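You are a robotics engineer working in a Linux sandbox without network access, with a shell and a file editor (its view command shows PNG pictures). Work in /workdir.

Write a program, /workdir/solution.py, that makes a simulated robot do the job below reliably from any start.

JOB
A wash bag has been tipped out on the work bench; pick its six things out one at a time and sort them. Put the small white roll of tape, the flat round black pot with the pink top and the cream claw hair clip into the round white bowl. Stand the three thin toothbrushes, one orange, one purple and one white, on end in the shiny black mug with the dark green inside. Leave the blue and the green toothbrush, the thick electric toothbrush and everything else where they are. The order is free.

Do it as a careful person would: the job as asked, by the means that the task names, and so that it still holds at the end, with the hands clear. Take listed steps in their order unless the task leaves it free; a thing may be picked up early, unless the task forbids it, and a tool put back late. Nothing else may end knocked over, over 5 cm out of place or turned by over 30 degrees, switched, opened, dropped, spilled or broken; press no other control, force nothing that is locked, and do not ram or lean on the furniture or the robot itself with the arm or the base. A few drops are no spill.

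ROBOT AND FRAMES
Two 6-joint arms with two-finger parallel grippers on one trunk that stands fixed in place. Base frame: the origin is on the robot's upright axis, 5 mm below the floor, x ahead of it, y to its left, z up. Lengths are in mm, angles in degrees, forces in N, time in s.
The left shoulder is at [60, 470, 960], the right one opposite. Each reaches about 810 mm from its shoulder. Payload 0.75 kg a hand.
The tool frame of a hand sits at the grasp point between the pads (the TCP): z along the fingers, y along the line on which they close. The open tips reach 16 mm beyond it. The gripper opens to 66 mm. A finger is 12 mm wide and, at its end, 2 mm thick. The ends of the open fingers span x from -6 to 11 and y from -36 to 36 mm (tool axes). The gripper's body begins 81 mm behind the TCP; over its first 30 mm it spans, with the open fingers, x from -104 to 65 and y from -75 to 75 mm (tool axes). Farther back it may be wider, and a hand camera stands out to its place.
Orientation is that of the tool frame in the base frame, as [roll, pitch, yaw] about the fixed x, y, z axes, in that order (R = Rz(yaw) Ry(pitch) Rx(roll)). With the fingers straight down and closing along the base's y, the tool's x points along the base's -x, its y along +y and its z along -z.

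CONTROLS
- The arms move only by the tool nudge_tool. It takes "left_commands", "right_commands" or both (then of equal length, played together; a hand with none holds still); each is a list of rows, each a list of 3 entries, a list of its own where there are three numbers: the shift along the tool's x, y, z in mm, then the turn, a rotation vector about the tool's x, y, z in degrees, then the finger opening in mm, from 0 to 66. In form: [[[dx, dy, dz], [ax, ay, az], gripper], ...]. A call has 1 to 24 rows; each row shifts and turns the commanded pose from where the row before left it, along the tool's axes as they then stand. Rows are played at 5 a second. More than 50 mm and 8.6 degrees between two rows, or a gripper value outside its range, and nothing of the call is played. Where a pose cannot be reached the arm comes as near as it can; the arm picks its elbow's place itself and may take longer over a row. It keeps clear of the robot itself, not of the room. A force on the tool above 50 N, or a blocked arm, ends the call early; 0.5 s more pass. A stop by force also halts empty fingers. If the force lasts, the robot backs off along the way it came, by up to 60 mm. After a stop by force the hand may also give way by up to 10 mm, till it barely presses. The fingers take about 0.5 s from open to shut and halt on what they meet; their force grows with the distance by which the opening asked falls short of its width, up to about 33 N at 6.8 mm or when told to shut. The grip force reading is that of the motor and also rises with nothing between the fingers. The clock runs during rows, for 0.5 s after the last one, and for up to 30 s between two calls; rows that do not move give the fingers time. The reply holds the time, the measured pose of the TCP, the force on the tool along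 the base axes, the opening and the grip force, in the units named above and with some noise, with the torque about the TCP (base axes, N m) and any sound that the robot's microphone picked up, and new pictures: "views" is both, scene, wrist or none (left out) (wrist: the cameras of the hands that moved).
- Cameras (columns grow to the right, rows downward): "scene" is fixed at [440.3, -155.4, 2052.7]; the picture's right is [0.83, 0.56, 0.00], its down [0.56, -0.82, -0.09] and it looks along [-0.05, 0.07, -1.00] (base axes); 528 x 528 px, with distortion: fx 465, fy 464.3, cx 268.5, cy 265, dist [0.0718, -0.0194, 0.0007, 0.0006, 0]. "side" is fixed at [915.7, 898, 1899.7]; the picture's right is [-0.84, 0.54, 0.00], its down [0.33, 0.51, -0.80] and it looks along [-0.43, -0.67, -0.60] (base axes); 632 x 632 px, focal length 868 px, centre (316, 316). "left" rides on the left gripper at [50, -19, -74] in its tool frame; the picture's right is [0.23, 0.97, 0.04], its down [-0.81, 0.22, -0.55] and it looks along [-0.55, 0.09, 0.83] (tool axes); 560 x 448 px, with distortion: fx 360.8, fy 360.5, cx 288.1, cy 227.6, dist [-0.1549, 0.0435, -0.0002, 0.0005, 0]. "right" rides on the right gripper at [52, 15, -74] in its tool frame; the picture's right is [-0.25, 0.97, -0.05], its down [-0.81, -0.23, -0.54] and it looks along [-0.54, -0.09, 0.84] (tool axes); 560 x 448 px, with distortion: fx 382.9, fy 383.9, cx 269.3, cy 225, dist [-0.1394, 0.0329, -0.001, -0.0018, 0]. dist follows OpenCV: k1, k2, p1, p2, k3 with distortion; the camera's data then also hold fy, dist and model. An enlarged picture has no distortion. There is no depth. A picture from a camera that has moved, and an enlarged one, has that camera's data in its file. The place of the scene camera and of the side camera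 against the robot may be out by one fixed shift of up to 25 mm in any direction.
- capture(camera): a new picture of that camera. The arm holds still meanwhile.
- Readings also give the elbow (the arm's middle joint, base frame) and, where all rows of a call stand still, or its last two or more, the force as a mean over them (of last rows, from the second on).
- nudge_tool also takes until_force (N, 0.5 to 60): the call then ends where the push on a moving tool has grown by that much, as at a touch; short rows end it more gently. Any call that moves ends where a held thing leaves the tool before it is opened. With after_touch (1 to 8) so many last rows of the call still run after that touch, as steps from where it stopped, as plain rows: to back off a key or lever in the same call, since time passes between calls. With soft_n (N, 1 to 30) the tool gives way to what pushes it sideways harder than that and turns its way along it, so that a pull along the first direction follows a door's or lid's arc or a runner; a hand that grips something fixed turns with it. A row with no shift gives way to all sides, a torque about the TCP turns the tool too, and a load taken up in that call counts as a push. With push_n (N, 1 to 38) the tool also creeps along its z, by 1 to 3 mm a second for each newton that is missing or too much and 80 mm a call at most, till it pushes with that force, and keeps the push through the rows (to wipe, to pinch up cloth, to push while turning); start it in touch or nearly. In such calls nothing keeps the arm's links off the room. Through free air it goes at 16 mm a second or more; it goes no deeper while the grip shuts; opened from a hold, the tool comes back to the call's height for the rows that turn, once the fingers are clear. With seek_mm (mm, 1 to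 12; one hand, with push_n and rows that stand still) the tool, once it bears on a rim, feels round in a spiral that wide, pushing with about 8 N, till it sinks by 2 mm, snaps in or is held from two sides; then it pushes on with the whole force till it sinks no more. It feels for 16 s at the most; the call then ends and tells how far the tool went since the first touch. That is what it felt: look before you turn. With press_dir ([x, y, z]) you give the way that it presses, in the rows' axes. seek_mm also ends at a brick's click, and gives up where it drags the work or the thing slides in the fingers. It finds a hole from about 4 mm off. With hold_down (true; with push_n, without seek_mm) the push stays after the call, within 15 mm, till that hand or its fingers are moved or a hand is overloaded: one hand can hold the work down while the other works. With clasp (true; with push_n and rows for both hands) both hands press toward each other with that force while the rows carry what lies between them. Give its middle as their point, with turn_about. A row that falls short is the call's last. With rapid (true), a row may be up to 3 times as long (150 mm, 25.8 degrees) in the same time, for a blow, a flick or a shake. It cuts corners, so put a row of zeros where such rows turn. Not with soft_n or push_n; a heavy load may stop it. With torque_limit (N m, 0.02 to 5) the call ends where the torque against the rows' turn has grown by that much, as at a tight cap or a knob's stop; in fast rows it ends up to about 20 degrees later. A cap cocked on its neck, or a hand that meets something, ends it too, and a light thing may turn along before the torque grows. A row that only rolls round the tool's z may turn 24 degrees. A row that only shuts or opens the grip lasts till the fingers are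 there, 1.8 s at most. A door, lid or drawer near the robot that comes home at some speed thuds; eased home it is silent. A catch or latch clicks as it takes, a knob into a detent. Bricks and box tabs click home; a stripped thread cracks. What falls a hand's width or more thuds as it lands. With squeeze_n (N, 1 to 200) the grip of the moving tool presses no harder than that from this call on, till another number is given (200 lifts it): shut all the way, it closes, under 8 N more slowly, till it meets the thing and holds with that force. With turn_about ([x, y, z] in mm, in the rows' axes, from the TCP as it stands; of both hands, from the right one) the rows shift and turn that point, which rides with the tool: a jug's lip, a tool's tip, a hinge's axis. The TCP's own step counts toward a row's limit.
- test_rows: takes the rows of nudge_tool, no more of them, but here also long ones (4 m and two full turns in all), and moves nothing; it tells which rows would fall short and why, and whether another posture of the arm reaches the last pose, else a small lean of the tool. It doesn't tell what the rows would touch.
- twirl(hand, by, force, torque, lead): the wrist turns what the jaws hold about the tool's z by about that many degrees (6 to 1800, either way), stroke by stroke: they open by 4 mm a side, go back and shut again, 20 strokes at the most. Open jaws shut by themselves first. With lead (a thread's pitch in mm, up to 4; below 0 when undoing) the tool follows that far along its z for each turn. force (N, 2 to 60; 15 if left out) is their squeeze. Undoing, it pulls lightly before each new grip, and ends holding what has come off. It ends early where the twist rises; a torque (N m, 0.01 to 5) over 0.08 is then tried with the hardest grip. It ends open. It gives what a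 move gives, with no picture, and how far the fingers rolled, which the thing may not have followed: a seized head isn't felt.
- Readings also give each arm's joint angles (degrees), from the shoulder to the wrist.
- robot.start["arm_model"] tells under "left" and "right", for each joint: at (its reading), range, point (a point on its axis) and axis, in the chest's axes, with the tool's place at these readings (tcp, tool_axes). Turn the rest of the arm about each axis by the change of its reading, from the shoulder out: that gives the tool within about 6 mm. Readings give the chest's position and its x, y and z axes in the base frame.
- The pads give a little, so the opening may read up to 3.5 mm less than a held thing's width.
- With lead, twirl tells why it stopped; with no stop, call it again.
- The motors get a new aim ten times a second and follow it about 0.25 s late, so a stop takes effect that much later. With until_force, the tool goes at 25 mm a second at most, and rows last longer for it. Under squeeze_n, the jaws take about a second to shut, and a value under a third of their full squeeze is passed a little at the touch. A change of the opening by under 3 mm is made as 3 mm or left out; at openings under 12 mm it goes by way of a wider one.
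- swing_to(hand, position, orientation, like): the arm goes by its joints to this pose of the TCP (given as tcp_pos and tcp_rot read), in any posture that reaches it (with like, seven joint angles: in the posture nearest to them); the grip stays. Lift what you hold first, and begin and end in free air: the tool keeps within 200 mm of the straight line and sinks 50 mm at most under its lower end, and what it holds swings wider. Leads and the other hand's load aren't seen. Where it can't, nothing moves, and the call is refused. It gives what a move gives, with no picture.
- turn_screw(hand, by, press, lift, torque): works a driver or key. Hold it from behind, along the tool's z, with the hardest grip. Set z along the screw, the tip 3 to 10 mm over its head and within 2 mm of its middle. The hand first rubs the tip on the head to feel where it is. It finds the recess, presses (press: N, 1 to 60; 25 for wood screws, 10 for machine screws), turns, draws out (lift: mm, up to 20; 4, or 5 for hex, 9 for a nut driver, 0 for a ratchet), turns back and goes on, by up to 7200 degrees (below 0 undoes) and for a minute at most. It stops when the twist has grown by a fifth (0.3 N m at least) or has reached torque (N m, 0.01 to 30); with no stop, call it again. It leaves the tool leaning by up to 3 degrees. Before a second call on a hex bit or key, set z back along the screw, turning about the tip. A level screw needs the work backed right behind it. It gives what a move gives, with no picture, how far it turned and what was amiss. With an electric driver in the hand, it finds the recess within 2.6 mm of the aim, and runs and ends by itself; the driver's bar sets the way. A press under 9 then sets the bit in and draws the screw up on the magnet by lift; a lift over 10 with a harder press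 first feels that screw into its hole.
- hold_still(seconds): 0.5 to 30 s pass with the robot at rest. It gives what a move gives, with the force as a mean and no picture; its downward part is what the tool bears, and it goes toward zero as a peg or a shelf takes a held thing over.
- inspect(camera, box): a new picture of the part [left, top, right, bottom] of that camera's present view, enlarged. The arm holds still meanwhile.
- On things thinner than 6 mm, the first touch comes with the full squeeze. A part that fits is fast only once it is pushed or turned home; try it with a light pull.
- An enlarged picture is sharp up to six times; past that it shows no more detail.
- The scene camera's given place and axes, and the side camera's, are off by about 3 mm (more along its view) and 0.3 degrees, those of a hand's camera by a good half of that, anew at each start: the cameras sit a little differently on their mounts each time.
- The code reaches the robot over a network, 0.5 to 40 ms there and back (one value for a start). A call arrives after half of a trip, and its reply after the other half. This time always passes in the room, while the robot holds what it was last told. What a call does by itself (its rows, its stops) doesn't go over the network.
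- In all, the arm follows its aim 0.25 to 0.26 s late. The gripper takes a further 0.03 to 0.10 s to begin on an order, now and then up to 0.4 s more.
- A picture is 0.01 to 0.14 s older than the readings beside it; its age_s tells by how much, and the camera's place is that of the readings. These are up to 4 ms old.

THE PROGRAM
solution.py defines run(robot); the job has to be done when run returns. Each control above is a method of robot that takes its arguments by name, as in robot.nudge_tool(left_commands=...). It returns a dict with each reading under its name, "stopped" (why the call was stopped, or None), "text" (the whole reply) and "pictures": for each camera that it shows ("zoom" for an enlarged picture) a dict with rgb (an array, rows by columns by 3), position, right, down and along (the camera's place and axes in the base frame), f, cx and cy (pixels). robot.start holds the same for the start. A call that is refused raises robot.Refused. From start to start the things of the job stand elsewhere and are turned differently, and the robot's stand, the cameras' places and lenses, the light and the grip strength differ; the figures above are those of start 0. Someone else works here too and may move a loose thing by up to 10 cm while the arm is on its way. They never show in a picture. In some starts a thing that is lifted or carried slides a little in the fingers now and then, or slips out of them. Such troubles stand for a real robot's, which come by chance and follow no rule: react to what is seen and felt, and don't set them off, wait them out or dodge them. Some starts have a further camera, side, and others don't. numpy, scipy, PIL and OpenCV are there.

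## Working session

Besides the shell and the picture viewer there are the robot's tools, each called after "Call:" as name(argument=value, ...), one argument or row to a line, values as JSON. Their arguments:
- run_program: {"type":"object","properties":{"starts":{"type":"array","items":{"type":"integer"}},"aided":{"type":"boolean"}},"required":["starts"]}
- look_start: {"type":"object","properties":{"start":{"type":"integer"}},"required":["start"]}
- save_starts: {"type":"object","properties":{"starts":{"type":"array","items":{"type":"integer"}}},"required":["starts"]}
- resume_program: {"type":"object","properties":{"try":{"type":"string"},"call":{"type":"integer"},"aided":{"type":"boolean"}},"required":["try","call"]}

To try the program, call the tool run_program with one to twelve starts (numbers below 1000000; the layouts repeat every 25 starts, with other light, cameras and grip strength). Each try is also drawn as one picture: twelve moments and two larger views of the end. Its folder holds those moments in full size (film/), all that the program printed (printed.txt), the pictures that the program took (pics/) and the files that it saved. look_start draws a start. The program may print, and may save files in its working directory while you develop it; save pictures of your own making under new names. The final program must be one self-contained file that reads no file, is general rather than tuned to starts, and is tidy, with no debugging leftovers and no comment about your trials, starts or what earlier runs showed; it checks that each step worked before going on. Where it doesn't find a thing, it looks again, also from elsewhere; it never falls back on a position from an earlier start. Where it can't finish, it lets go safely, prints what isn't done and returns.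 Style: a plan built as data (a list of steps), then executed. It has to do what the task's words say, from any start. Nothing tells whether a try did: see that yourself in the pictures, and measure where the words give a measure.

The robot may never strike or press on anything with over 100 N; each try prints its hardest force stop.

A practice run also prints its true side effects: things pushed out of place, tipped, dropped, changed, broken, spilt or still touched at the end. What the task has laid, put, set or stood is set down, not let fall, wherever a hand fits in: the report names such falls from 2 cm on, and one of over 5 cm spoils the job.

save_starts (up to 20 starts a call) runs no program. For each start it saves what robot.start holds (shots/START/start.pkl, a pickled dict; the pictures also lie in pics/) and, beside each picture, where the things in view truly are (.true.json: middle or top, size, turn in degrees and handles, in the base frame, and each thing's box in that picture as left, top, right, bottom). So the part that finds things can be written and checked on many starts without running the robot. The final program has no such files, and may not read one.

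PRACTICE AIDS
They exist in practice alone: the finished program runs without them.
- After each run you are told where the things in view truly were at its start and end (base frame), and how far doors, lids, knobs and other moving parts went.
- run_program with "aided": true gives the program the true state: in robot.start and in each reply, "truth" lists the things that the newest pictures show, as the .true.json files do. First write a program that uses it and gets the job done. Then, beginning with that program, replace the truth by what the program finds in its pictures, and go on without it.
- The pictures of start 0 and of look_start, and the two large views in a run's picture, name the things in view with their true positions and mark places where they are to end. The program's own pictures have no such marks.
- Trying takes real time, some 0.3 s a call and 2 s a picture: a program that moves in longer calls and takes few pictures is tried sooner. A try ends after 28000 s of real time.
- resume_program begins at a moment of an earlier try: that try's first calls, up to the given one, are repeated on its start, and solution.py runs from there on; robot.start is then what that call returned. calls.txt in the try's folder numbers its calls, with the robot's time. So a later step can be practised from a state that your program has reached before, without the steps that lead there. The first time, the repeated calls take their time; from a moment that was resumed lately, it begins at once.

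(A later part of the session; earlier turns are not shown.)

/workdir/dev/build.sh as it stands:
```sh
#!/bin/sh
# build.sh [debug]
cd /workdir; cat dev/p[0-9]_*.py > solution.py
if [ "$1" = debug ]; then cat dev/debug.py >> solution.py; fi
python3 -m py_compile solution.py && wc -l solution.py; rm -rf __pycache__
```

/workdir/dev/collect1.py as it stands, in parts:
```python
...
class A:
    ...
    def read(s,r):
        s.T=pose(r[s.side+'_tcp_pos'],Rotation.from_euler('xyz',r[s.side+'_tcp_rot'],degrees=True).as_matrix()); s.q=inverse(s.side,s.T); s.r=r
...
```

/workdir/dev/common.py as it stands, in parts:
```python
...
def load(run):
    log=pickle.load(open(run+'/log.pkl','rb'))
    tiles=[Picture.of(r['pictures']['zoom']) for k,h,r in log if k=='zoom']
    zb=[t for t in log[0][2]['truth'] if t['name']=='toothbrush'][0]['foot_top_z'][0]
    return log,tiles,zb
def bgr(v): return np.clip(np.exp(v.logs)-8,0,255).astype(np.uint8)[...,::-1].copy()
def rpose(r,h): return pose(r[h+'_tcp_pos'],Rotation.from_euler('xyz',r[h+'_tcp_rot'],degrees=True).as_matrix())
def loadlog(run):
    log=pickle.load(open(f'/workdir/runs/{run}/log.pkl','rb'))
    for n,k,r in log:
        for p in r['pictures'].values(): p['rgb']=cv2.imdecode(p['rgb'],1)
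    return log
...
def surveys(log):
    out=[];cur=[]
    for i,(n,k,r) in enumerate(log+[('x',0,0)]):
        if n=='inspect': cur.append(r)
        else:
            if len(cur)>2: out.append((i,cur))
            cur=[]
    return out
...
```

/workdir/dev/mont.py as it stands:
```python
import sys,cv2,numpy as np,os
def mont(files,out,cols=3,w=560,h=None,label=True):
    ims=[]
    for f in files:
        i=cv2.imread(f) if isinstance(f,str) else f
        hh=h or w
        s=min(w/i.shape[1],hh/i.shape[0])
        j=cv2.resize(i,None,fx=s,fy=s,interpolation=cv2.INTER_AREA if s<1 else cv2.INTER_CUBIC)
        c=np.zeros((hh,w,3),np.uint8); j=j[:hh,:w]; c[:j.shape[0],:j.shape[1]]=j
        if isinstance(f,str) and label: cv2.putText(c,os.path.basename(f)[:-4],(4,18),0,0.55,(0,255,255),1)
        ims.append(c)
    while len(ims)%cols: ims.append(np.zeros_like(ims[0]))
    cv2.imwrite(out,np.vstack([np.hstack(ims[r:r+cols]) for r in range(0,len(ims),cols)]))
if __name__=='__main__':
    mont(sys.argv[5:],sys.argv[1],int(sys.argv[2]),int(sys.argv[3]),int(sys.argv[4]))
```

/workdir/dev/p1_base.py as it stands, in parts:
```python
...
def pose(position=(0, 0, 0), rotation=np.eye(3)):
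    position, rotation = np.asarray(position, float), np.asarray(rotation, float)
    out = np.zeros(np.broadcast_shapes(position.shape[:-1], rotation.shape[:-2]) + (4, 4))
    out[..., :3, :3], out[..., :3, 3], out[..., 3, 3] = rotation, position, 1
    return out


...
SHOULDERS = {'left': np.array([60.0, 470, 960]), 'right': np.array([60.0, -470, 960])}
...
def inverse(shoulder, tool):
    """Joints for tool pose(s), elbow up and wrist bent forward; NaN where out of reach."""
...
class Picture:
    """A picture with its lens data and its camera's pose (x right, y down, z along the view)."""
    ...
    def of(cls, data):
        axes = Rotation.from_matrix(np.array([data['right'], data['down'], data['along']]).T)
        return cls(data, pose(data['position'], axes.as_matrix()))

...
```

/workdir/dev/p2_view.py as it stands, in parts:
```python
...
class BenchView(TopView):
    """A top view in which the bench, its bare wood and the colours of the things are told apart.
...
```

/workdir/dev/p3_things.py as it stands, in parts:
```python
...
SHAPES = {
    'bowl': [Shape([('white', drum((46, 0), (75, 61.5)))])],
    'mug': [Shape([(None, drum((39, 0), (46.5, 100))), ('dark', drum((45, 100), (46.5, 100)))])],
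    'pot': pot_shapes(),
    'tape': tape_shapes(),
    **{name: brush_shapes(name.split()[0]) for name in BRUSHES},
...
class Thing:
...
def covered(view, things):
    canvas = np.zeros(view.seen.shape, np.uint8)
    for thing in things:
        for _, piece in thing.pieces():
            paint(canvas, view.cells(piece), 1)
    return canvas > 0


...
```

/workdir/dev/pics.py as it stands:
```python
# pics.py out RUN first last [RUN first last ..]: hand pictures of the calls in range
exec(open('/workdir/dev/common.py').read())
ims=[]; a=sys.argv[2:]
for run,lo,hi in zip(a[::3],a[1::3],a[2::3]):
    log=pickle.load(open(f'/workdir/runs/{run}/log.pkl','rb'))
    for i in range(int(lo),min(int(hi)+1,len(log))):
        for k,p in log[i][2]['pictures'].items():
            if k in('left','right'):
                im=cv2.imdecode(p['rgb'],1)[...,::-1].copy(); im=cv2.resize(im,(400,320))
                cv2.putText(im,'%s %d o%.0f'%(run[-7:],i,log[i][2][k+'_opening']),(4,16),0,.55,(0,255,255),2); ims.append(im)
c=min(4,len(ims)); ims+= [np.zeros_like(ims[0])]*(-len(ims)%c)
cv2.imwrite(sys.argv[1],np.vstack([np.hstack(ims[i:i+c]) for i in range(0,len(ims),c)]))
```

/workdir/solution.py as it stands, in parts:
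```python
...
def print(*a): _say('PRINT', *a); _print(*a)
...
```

View /tmp/a.png

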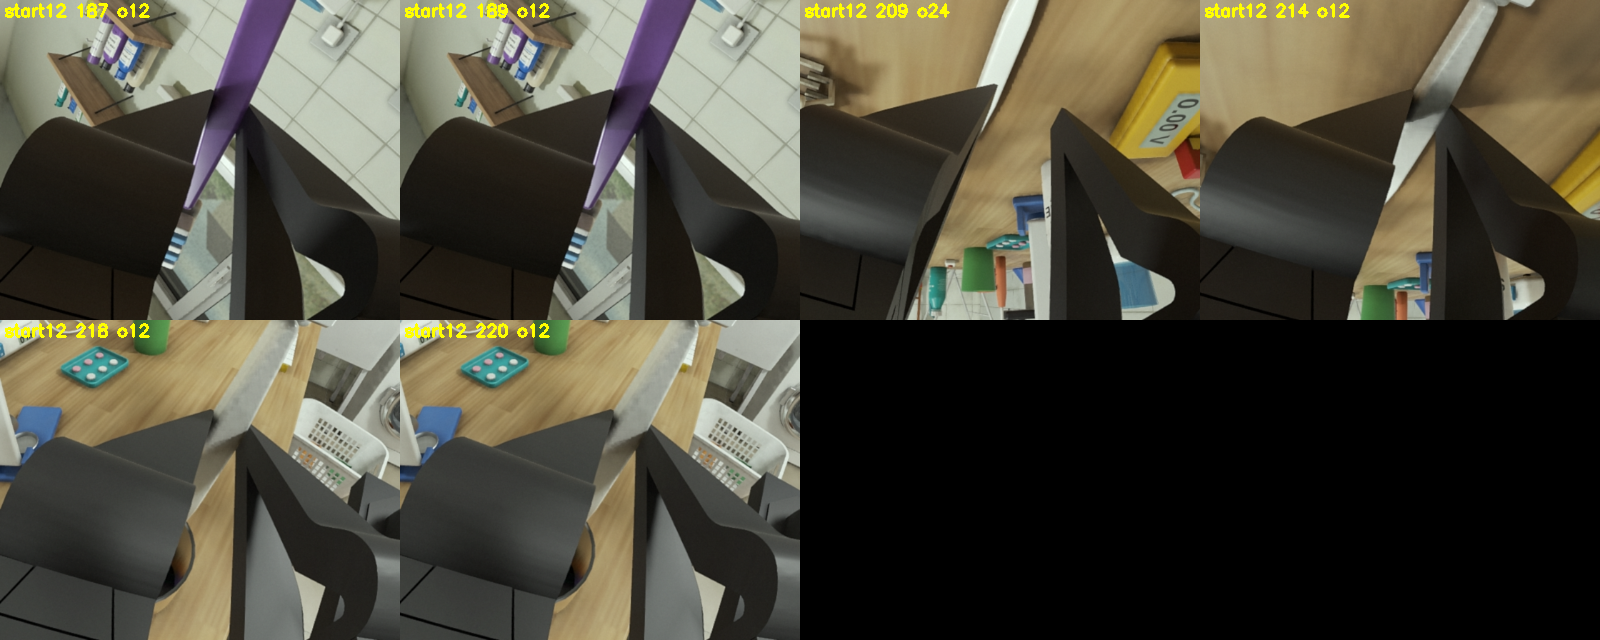

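```bash
cd /workdir && export OMP_NUM_THREADS=1; sed -n 194,199p runs/010_start12/calls.txt; python3 - <<'EOF'
import pickle
log=pickle.load(open('/workdir/runs/010_start12/log.pkl','rb'))
rows=log[197][1]['left_commands']
print(list(log[0][2]['pictures']))
src='''
import numpy as np, cv2
ROWS=%r
def run(robot):
    ims=[]
    def look(r):
        print(r['left_tcp_pos'],r['left_opening'],[(t['name'][:7],t['centre'],t['tilt'],t['yaw']) for t in r['truth'] if t['name'] in('tooth mug','toothbrush') and t['centre'][2]>950])
        z=robot.inspect(camera='scene',box=BOX)['pictures']['zoom']['rgb']
        ims.append(np.vstack([cv2.resize(r['pictures']['left']['rgb'],(400,320)),cv2.resize(z,(400,400))]))
    p=robot.capture(camera='scene')['pictures']['scene']
    d=np.array([455,-150,1030])-p['position']; u=p['cx']+p['f']*(d@p['right'])/(d@p['along']); v=p['cy']+p['f']*(d@p['down'])/(d@p['along'])
    BOX=[int(u-55),int(v-55),int(u+55),int(v+55)]
    look(robot.nudge_tool(left_commands=[[[0,0,0],[0,0,0],0]],views='wrist'))
    look(robot.nudge_tool(left_commands=[[[0,0,0],[0,0,0],ROWS[0][2]]]*2,views='wrist'))
    look(robot.nudge_tool(left_commands=ROWS[:2],views='wrist'))
    look(robot.nudge_tool(left_commands=ROWS[2:],views='wrist'))
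    cv2.imwrite('m.png',np.hstack(ims)[...,::-1])
'''%(rows,)
open('/workdir/solution.py','w').write(src)
EOF
```

```text
194 280.4 s nudge_tool
195 281.1 s nudge_tool
196 282.3 s nudge_tool
197 284.0 s nudge_tool
198 289.5 s nudge_tool
199 291.6 s nudge_tool
['scene', 'right', 'left', 'side']
```

Call:
resume_program(
  try="010_start12",
  call=195,
  aided=true,
)

```text
start 12: the program ran to its end; ended at 286 s after 9 calls; force stops 0; side effects: none; picture: runs/011_start12/film.png
truly, at the start (base frame, mm): tape roll middle [496.0, 53.0, 920.0], turned 96.0 degrees; washing bowl middle [434.0, 267.0, 937.0], turned 83.0 degrees; gel pot middle [418.0, 63.0, 912.0], turned -179.0 degrees; hair clip middle [414.0, -42.0, 924.0], turned 77.0 degrees; toothbrush middle [529.0, 32.0, 910.0], turned 97.0 degrees; tooth mug middle [537.0, -179.0, 955.0], turned 89.0 degrees; toothbrush middle [496.0, 29.0, 910.0], turned 96.0 degrees; toothbrush middle [458.0, 36.0, 910.0], turned 94.0 degrees; second monday morning lid middle [461.0, -712.0, 924.0], turned to -0.0 degrees (shut 0.0, open 115.0); fifth hair clip jaw middle [430.0, -48.0, 924.0], turned to -0.0 degrees (shut 0.0, open 45.0); second tuesday morning lid middle [466.0, -740.0, 924.0], turned to -0.0 degrees (shut 0.0, open 115.0); second wednesday morning lid middle [471.0, -768.0, 924.0], turned to -0.0 degrees (shut 0.0, open 115.0); rechargeable battery middle [611.0, 205.0, 914.0], turned -84.0 degrees; second thursday morning lid middle [476.0, -796.0, 924.0], turned to -0.0 degrees (shut 0.0, open 115.0); rechargeable battery middle [640.0, 208.0, 914.0], turned -84.0 degrees; morning pill organiser middle [479.0, -795.0, 912.0], turned -80.0 degrees
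truly, at the end (base frame, mm): tape roll middle [415.0, 248.0, 915.0], turned 113.0 degrees; washing bowl middle [435.0, 266.0, 937.0], turned 83.0 degrees; gel pot middle [450.0, 283.0, 925.0], turned -180.0 degrees; hair clip middle [414.0, -42.0, 924.0], turned 77.0 degrees; toothbrush middle [529.0, 32.0, 910.0], turned 97.0 degrees; tooth mug middle [444.0, -164.0, 955.0], turned 95.0 degrees; toothbrush middle [450.0, -137.0, 988.0], turned 39.0 degrees; toothbrush middle [463.0, -155.0, 989.0], turned 45.0 degrees; fifth hair clip jaw middle [430.0, -48.0, 924.0], turned to -0.0 degrees (shut 0.0, open 45.0); saline bottle cap middle [642.0, -76.0, 1015.0], turned -132.0 degrees; saline bottle middle [642.0, -76.0, 961.0], turned -132.0 degrees; pill crusher lever middle [680.0, -185.0, 1003.0], turned to -75.0 degrees (shut -75.0, open 0.0); pill crusher middle [703.0, -218.0, 924.0], turned 33.0 degrees; battery tester middle [664.0, 44.0, 918.0], turned -64.0 degrees; battery tester slider middle [697.0, 19.0, 932.0], slid to -0.0 (shut 0.0, open 15.0); second monday morning lid middle [461.0, -712.0, 924.0], turned to -0.0 degrees (shut 0.0, open 115.0)
truly, parts that move: second monday morning lid turns from 0 (shut) to 115 (open) degrees: -0 at the start, -0 to -0 on the way, -0 at the end; fifth hair clip jaw turns from 0 (shut) to 45 (open) degrees: -0 at the start, -0 to -0 on the way, -0 at the end; second tuesday morning lid turns from 0 (shut) to 115 (open) degrees: -0 at the start, -0 to -0 on the way, -0 at the end; second wednesday morning lid turns from 0 (shut) to 115 (open) degrees: -0 at the start, -0 to -0 on the way, -0 at the end; second thursday morning lid turns from 0 (shut) to 115 (open) degrees: -0 at the start, -0 to -0 on the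 way, -0 at the end; second friday morning lid turns from 0 (shut) to 115 (open) degrees: -0 at the start, -0 to -0 on the way, -0 at the end; pill crusher lever turns from -75 (shut) to 0 (open) degrees: -75 at the start, -75 to -75 on the way, -75 at the end; battery tester slider slides from 0 (shut) to 15 (open) mm: -0 at the start, -0 to -0 on the way, -0 at the end
[464.3, -143.5, 1030.5] 12.2 [('tooth m', [459.0, -176.0, 955.0], 0, 90.0), ('toothbr', [467.0, -152.0, 1003.0], 83, 19.0), ('toothbr', [479.0, -169.0, 989.0], 59, 40.0)]
[464.4, -143.4, 1029.6] 24.1 [('tooth m', [459.0, -176.0, 955.0], 0, 90.0), ('toothbr', [473.0, -150.0, 1002.0], 79, 20.0), ('toothbr', [479.0, -169.0, 989.0], 59, 40.0)]
[446.0, -133.9, 1024.4] 24.1 [('tooth m', [449.0, -170.0, 955.0], 0, 92.0), ('toothbr', [456.0, -143.0, 988.0], 89, 37.0), ('toothbr', [469.0, -162.0, 989.0], 60, 42.0)]
[430.0, -128.9, 1056.6] 24.1 [('tooth m', [444.0, -164.0, 955.0], 0, 95.0), ('toothbr', [450.0, -137.0, 988.0], 89, 39.0), ('toothbr', [463.0, -155.0, 989.0], 60, 45.0)]
```

```bash
cd /workdir && sh dev/build.sh debug; ls runs/011_start12
```

```text
1500 solution.py
calls.txt
film
film.png
m.png
pics
printed.txt
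solution.py
```

View /workdir/runs/011_start12/m.png

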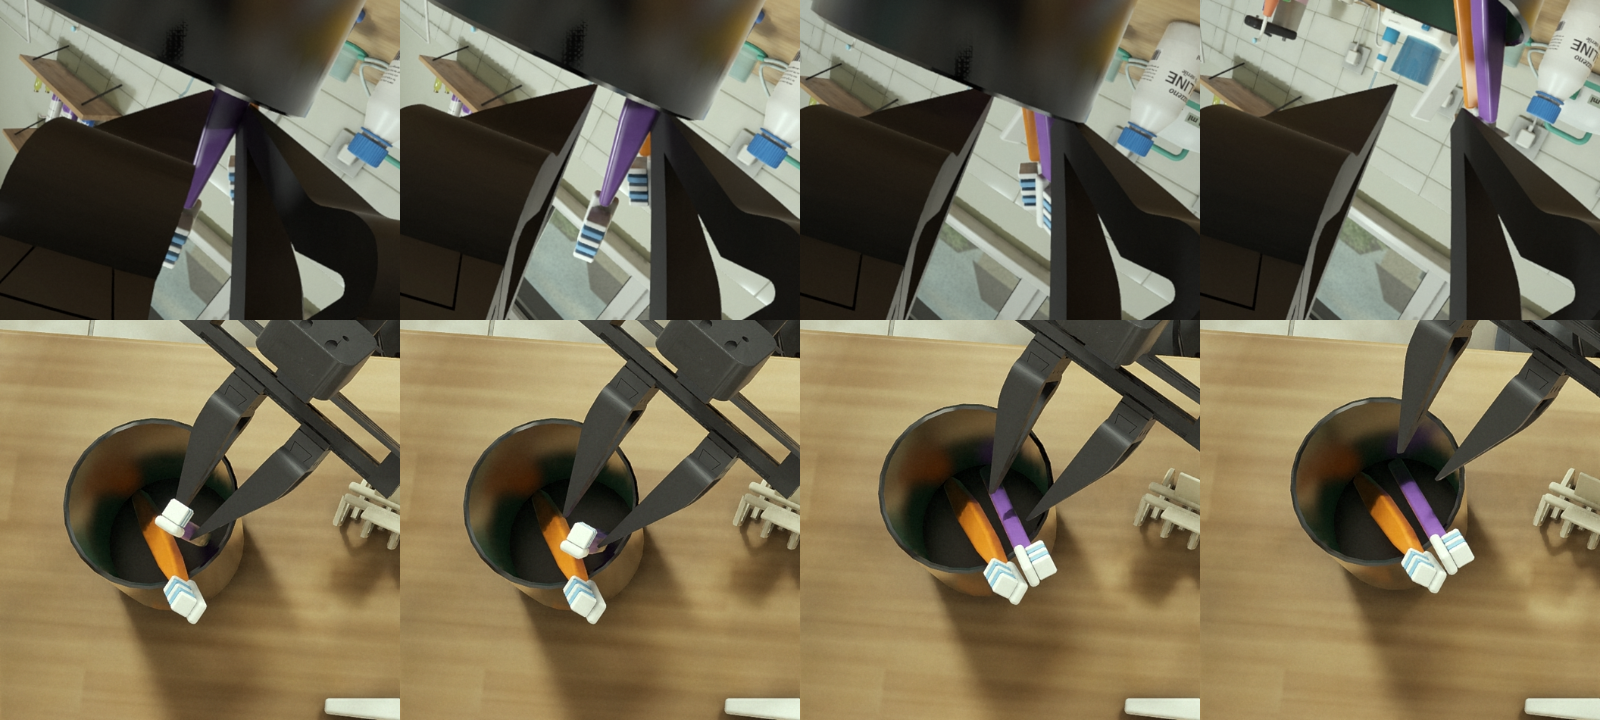

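```bash
cd /workdir && export OMP_NUM_THREADS=1
cat > /tmp/t.py <<'EOF'
exec(open('/workdir/dev/common.py').read())
D=[]
for d in sorted(glob.glob('/workdir/runs/010_*/log.pkl')):
    log=pickle.load(open(d,'rb')); aim={s:rpose(log[0][2],s) for s in SHOULDERS}; q={s:inverse(SHOULDERS[s],aim[s]) for s in aim}; E=[]
    for n,k,r in log:
        if n!='nudge_tool': continue
        s='left' if 'left_commands' in k else 'right'; p=aim[s]
        for row in k[s+'_commands']:
            p=aim[s]; aim[s]=aim[s]@pose(row[0],Rotation.from_rotvec(row[1],degrees=True).as_matrix())
        a=inverse(SHOULDERS[s],aim[s]); j=inverse(SHOULDERS[s],rpose(r,s))
        if len(k[s+'_commands'])<8: E.append(np.r_[j-a,j-q[s],np.linalg.norm(aim[s][:2,3]-SHOULDERS[s][:2])])
        q[s]=j
    E=np.array(E); D.append(E)
    print(d[-15:-8],*['j%d +%.1f -%.1f'%(i,np.median(E[E[:,6+i]>.4,i]),np.median(E[E[:,6+i]<-.4,i])) for i in (0,1,2,4)])
D=np.vstack(D)
for lo,hi in((0,400),(400,550),(550,650),(650,900)):
    m=(D[:,-1]>lo)&(D[:,-1]<hi); print(lo,hi,np.percentile(D[m&(D[:,7]>.4),1],[10,50,90]),np.percentile(D[m&(D[:,7]<-.4),1],[10,50,90]))
EOF
python3 /tmp/t.py 2>&1 | grep -v -i warn; cat dev/t20.py dev/t21.py
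```

```text
start11 j0 +1.7 -0.0 j1 +-0.7 -1.8 j2 +0.2 --0.3 j4 +-0.0 -0.2
start12 j0 +-0.1 -0.2 j1 +-0.4 -1.7 j2 +-0.0 --0.3 j4 +0.1 -0.1
start15 j0 +-0.3 --0.0 j1 +-0.7 -1.6 j2 +-0.2 -0.3 j4 +-0.0 -0.1
start16 j0 +-0.3 --0.0 j1 +-0.2 -1.9 j2 +-0.7 --1.1 j4 +0.2 -0.4
start17 j0 +0.5 -0.0 j1 +-0.3 -1.9 j2 +-0.2 --0.1 j4 +0.2 -0.2
start19 j0 +-0.2 --0.1 j1 +-0.2 -2.2 j2 +-0.3 --0.6 j4 +0.2 -0.4
start20 j0 +-0.1 -0.3 j1 +-0.5 -1.4 j2 +-0.4 -0.2 j4 +-0.2 -0.4
start21 j0 +-0.0 -0.1 j1 +-0.5 -1.6 j2 +-0.2 -0.3 j4 +0.0 -0.1
start22 j0 +-0.1 -0.3 j1 +-0.1 -1.7 j2 +-0.3 --0.5 j4 +0.2 -0.3
start23 j0 +-0.2 -0.1 j1 +-0.3 -2.3 j2 +0.1 -0.1 j4 +0.2 -0.1
_start9 j0 +-0.4 --0.1 j1 +-0.2 -1.9 j2 +-0.2 --0.4 j4 +0.2 -0.3
0 400 [-0.8 -0.5 -0. ] [0.4 1.  1.5]
400 550 [-1.  -0.5 -0. ] [1.2 1.9 2.5]
550 650 [-0.7 -0.3  0.2] [2.  2.5 3. ]
650 900 [-0.6 -0.1  0.4] [2.1 2.6 3.3]
# replay Bench over the surveys of a logged run
exec(open('/workdir/dev/common.py').read())
_na=new_area
def new_area(v,c):
    r=_na(v,c); print('   new',c[0].name,r); return r
ims=[]
for run in sys.argv[1:]:
    log=loadlog(run); level=float(re.search(r'level ([\d.]+)',open(f'/workdir/runs/{run}/debug.txt').read()).group(1))
    b=None; print(run)
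    for i,rs in surveys(log):
        t=time.time(); tiles=[Picture.of(r['pictures']['zoom']) for r in rs]
        if b is None: b=Bench(BenchView(tiles,level))
        else:
            old,ol=b.view,dict(b.loose)
            b.update(BenchView(tiles,level,b.view.bench)); print('   all',[_na((old,b.view),(ol[n],b.loose[n])) for n in('bowl','mug')],end='')
        print(i,'%.1fs'%(time.time()-t),' '.join(x.name[:2]+'*'*(x.name in b.stored)+'~'*(x.shape is not SHAPES[x.name][0]) for x in b.things()))
    im=bgr(b.view)
    for x in b.things():
        cs,_=cv2.findContours(covered(b.view,[x]).astype(np.uint8),0,1); cv2.drawContours(im,cs,-1,(0,255,0),1)
    c=b.view.cells(b.loose['mug'].place+100*Z).astype(int); ims.append(window(im,c-120,(240,240)))
mont(ims,'/tmp/a.png',4,400,400)
exec(open('/workdir/dev/common.py').read())
def mk(d): return Thing(d[0],SHAPES[d[0]][d[1]],d[2],d[3])
ims=[]
class A(Arm):
    def __init__(s,t,o): s._t=t; s.opening=o
    tool=property(lambda s:s._t)
for run in sys.argv[1:]:
    log=loadlog(run)
    for i,(n,k,r) in enumerate(log):
        if 'things' in r: things={d[0]:mk(d) for d in r['things']}
        st=log[i-1][2].get('state')
        if n=='inspect' and st and st['load']:
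            name=st['load'][0][0]
            if name in('tape','pot'): continue
            c=things['mug' if name in BRUSHES else 'bowl']
            p=A(st['tool'],log[i-1][2][st['side']+'_opening']).without_hand(Picture.of(r['pictures']['zoom']))
            im=p.data['rgb'][...,::-1].copy(); cv2.drawContours(im,cv2.findContours(p.hidden,1,1)[0],-1,(0,0,255),2)
            e=Edges(p); sn=e.snapped(c,4.5)
            cv2.polylines(im,[p.project(sn.pieces()[-1][1][1]).round().astype(np.int32)],True,(0,255,0),1)
            moved=[e.support(e.snapped(c.nudged(*d[:2]),4.5))[0] for d in circle(25,count=4)]
            cv2.putText(im,'%.2f v%.2f m%.2f d%.0f'%(*e.support(sn),max(moved),np.linalg.norm(sn.place-c.place)),(5,30),0,1.1,(0,255,255),2); ims.append(im)
mont(ims,'/tmp/a.png',4,380,380)
```

```bash
cd /workdir && export OMP_NUM_THREADS=1; grep -E 'view' runs/010_start21/debug.txt | sed -n 7,12p | cut -c1-220; cat > dev/t22.py <<'EOF'
# t22.py RUN call [RUN call..]: bench view with logged things at a survey
exec(open('/workdir/dev/common.py').read())
def mk(d): return Thing(d[0],SHAPES[d[0]][d[1]],d[2],d[3])
ims=[]; a=sys.argv[1:]
for run,c in zip(a[::2],a[1::2]):
    log=loadlog(run); i,rs=min(surveys(log),key=lambda s:abs(s[0]-int(c)))
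    r=[r for n,k,r in log[i-1:] if 'things' in r][0]
    v=BenchView([Picture.of(r['pictures']['zoom']) for r in rs],r['level']); im=bgr(v)
    for x in map(mk,r['things']):
        cs,_=cv2.findContours(covered(v,[x]).astype(np.uint8),0,1); cv2.drawContours(im,cs,-1,(0,255,0),1)
    ims.append(im[40:480,60:1060])
cv2.imwrite('/tmp/a.png',np.vstack(ims))
EOF
python3 dev/t22.py 010_start21 240 010_start9 90
```

```text
[184 286s] view 4.3s bowl[376,157,0]/18 mug[525,-319,0]/6 purp[483,-45,0]/89 whit[517,-57,0]/88 tape*[359,174,4]/0 pot*[396,137,4]/0 oran*[539,-283,91]/80
[213 332s] view 3.0s bowl[376,157,0]/18 mug[525,-317,0]/19 purp[372,-142,0]/90 whit[517,-58,0]/88 tape*[359,174,4]/0 pot*[396,137,4]/0 oran*[540,-281,91]/80
[240 369s] view 3.9s bowl[376,157,0]/18 purp[528,-356,0]/-77 whit[517,-57,0]/88 mug[525,-312,0]/-6 tape*[359,174,4]/0 pot*[396,137,4]/0 oran*[540,-281,91]/80
[249 386s] view 2.8s bowl[376,157,0]/18 purp[528,-355,0]/-77 whit[517,-57,0]/88 mug[525,-313,0]/5 tape*[359,174,4]/0 pot*[396,137,4]/0 oran*[540,-281,91]/80
[268 412s] view 2.8s bowl[376,157,0]/18 purp[527,-354,0]/-77 whit[517,-57,0]/88 mug[525,-313,0]/5 tape*[359,174,4]/0 pot*[396,137,4]/0 oran*[540,-281,91]/80
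[288 439s] view 2.9s bowl[376,157,0]/18 purp[527,-354,0]/-77 whit[517,-57,0]/88 mug[526,-314,0]/20 tape*[359,174,4]/0 pot*[396,137,4]/0 oran*[540,-281,91]/80
```

View /tmp/a.png

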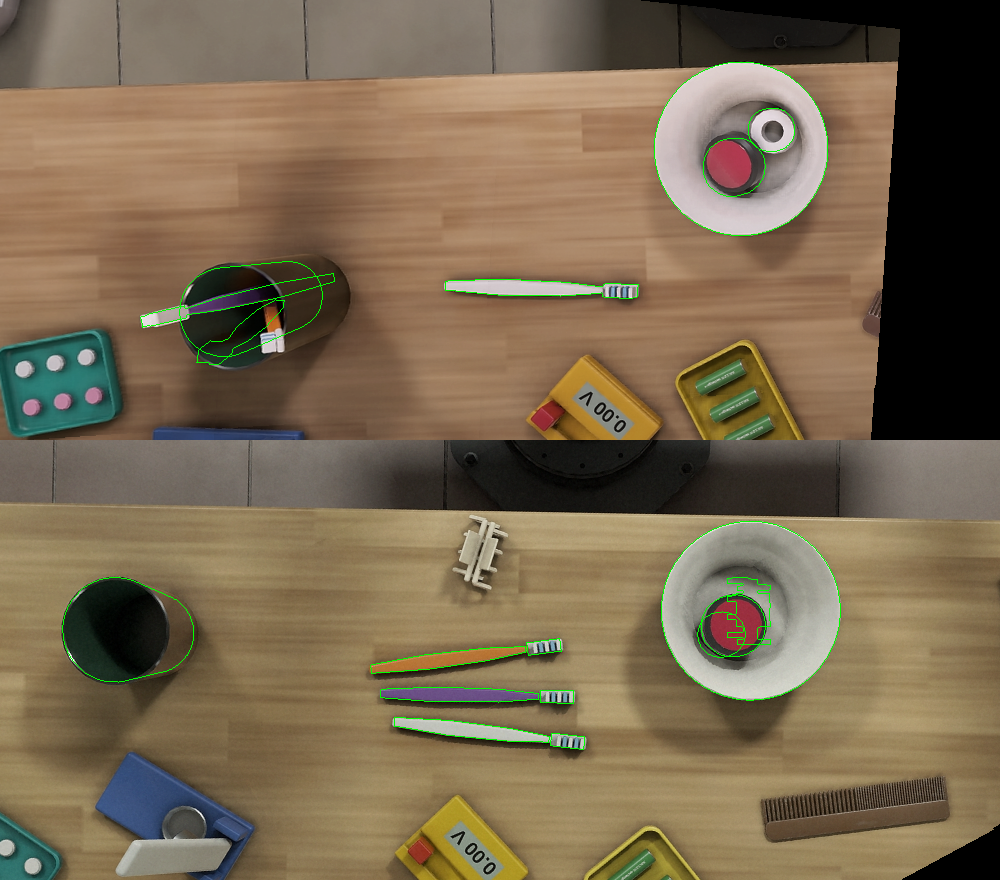

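```bash
cd /workdir && export OMP_NUM_THREADS=1
cat > dev/mv.py <<'EOF'
# mv.py RUN.. : when the containers (and other things) were pushed (aided runs)
exec(open('/workdir/dev/common.py').read())
for run in sys.argv[1:]:
  for d in sorted(glob.glob(f'/workdir/runs/{run}*/log.pkl')):
    log=pickle.load(open(d,'rb')); last={}; out=[]; tag={}
    for l in open(d[:-7]+'debug.txt'):
        m=re.match(r'\[(\d+) \d+s\] +(creep \d+|grip \d+|MOVE \w+)',l)
        if m: tag[int(m.group(1))]=m.group(2)
    what=''
    for i,(n,k,r) in enumerate(log):
        if tag.get(i,'').startswith('MOVE'): what=tag[i][5:9]
        names=[t['name'] for t in r.get('truth') or []]
        for t in r.get('truth') or []:
            if names.count(t['name'])>1 or 'centre' not in t or t['name'] in('tape roll','gel pot','hair clip','toothbrush','fifth hair clip jaw','tablet','rechargeable battery'): continue
            c=np.array(t['centre']); dd=np.linalg.norm(c-last.get(t['name'],c)); last[t['name']]=c
            if 3<dd<150: out.append('%s@%d %s %s %.0f'%(t['name'].split()[-1],i,what,next((tag[j] for j in range(i,i+2) if j in tag),'after '+tag.get(i-1,'')).replace(' ',''),dd))
    print(d[-15:-8],' | '.join(out))
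EOF
python3 dev/mv.py 009 010
```

```text
start14 mug@138 oran aftergrip22 4
start18 
_start5 bowl@103 clip creep0 5 | bowl@104 clip grip37 3
_start7 
start11 bowl@41 tape creep0 8 | bowl@102 clip creep0 10
start12 mug@114 oran afterMOVEorange 78 | mug@197 purp aftergrip24 24 | mug@198 purp after 12 | mug@227 whit aftergrip24 15
start15 
start16 bowl@66 tape creep0 5 | mug@176 oran creep0 3
start17 
start19 bowl@136 clip aftergrip34 13
start20 bowl@110 clip aftergrip24 13
start21 bowl@127 clip creep0 3 | bowl@129 clip aftergrip38 14 | mug@306 whit creep10 9 | mug@309 whit grip23 4 | mug@310 whit aftergrip23 7
start22 bowl@48 tape creep0 4
start23 bowl@164 clip creep0 3
_start9 bowl@44 tape creep0 4 | mug@173 purp creep10 4
```

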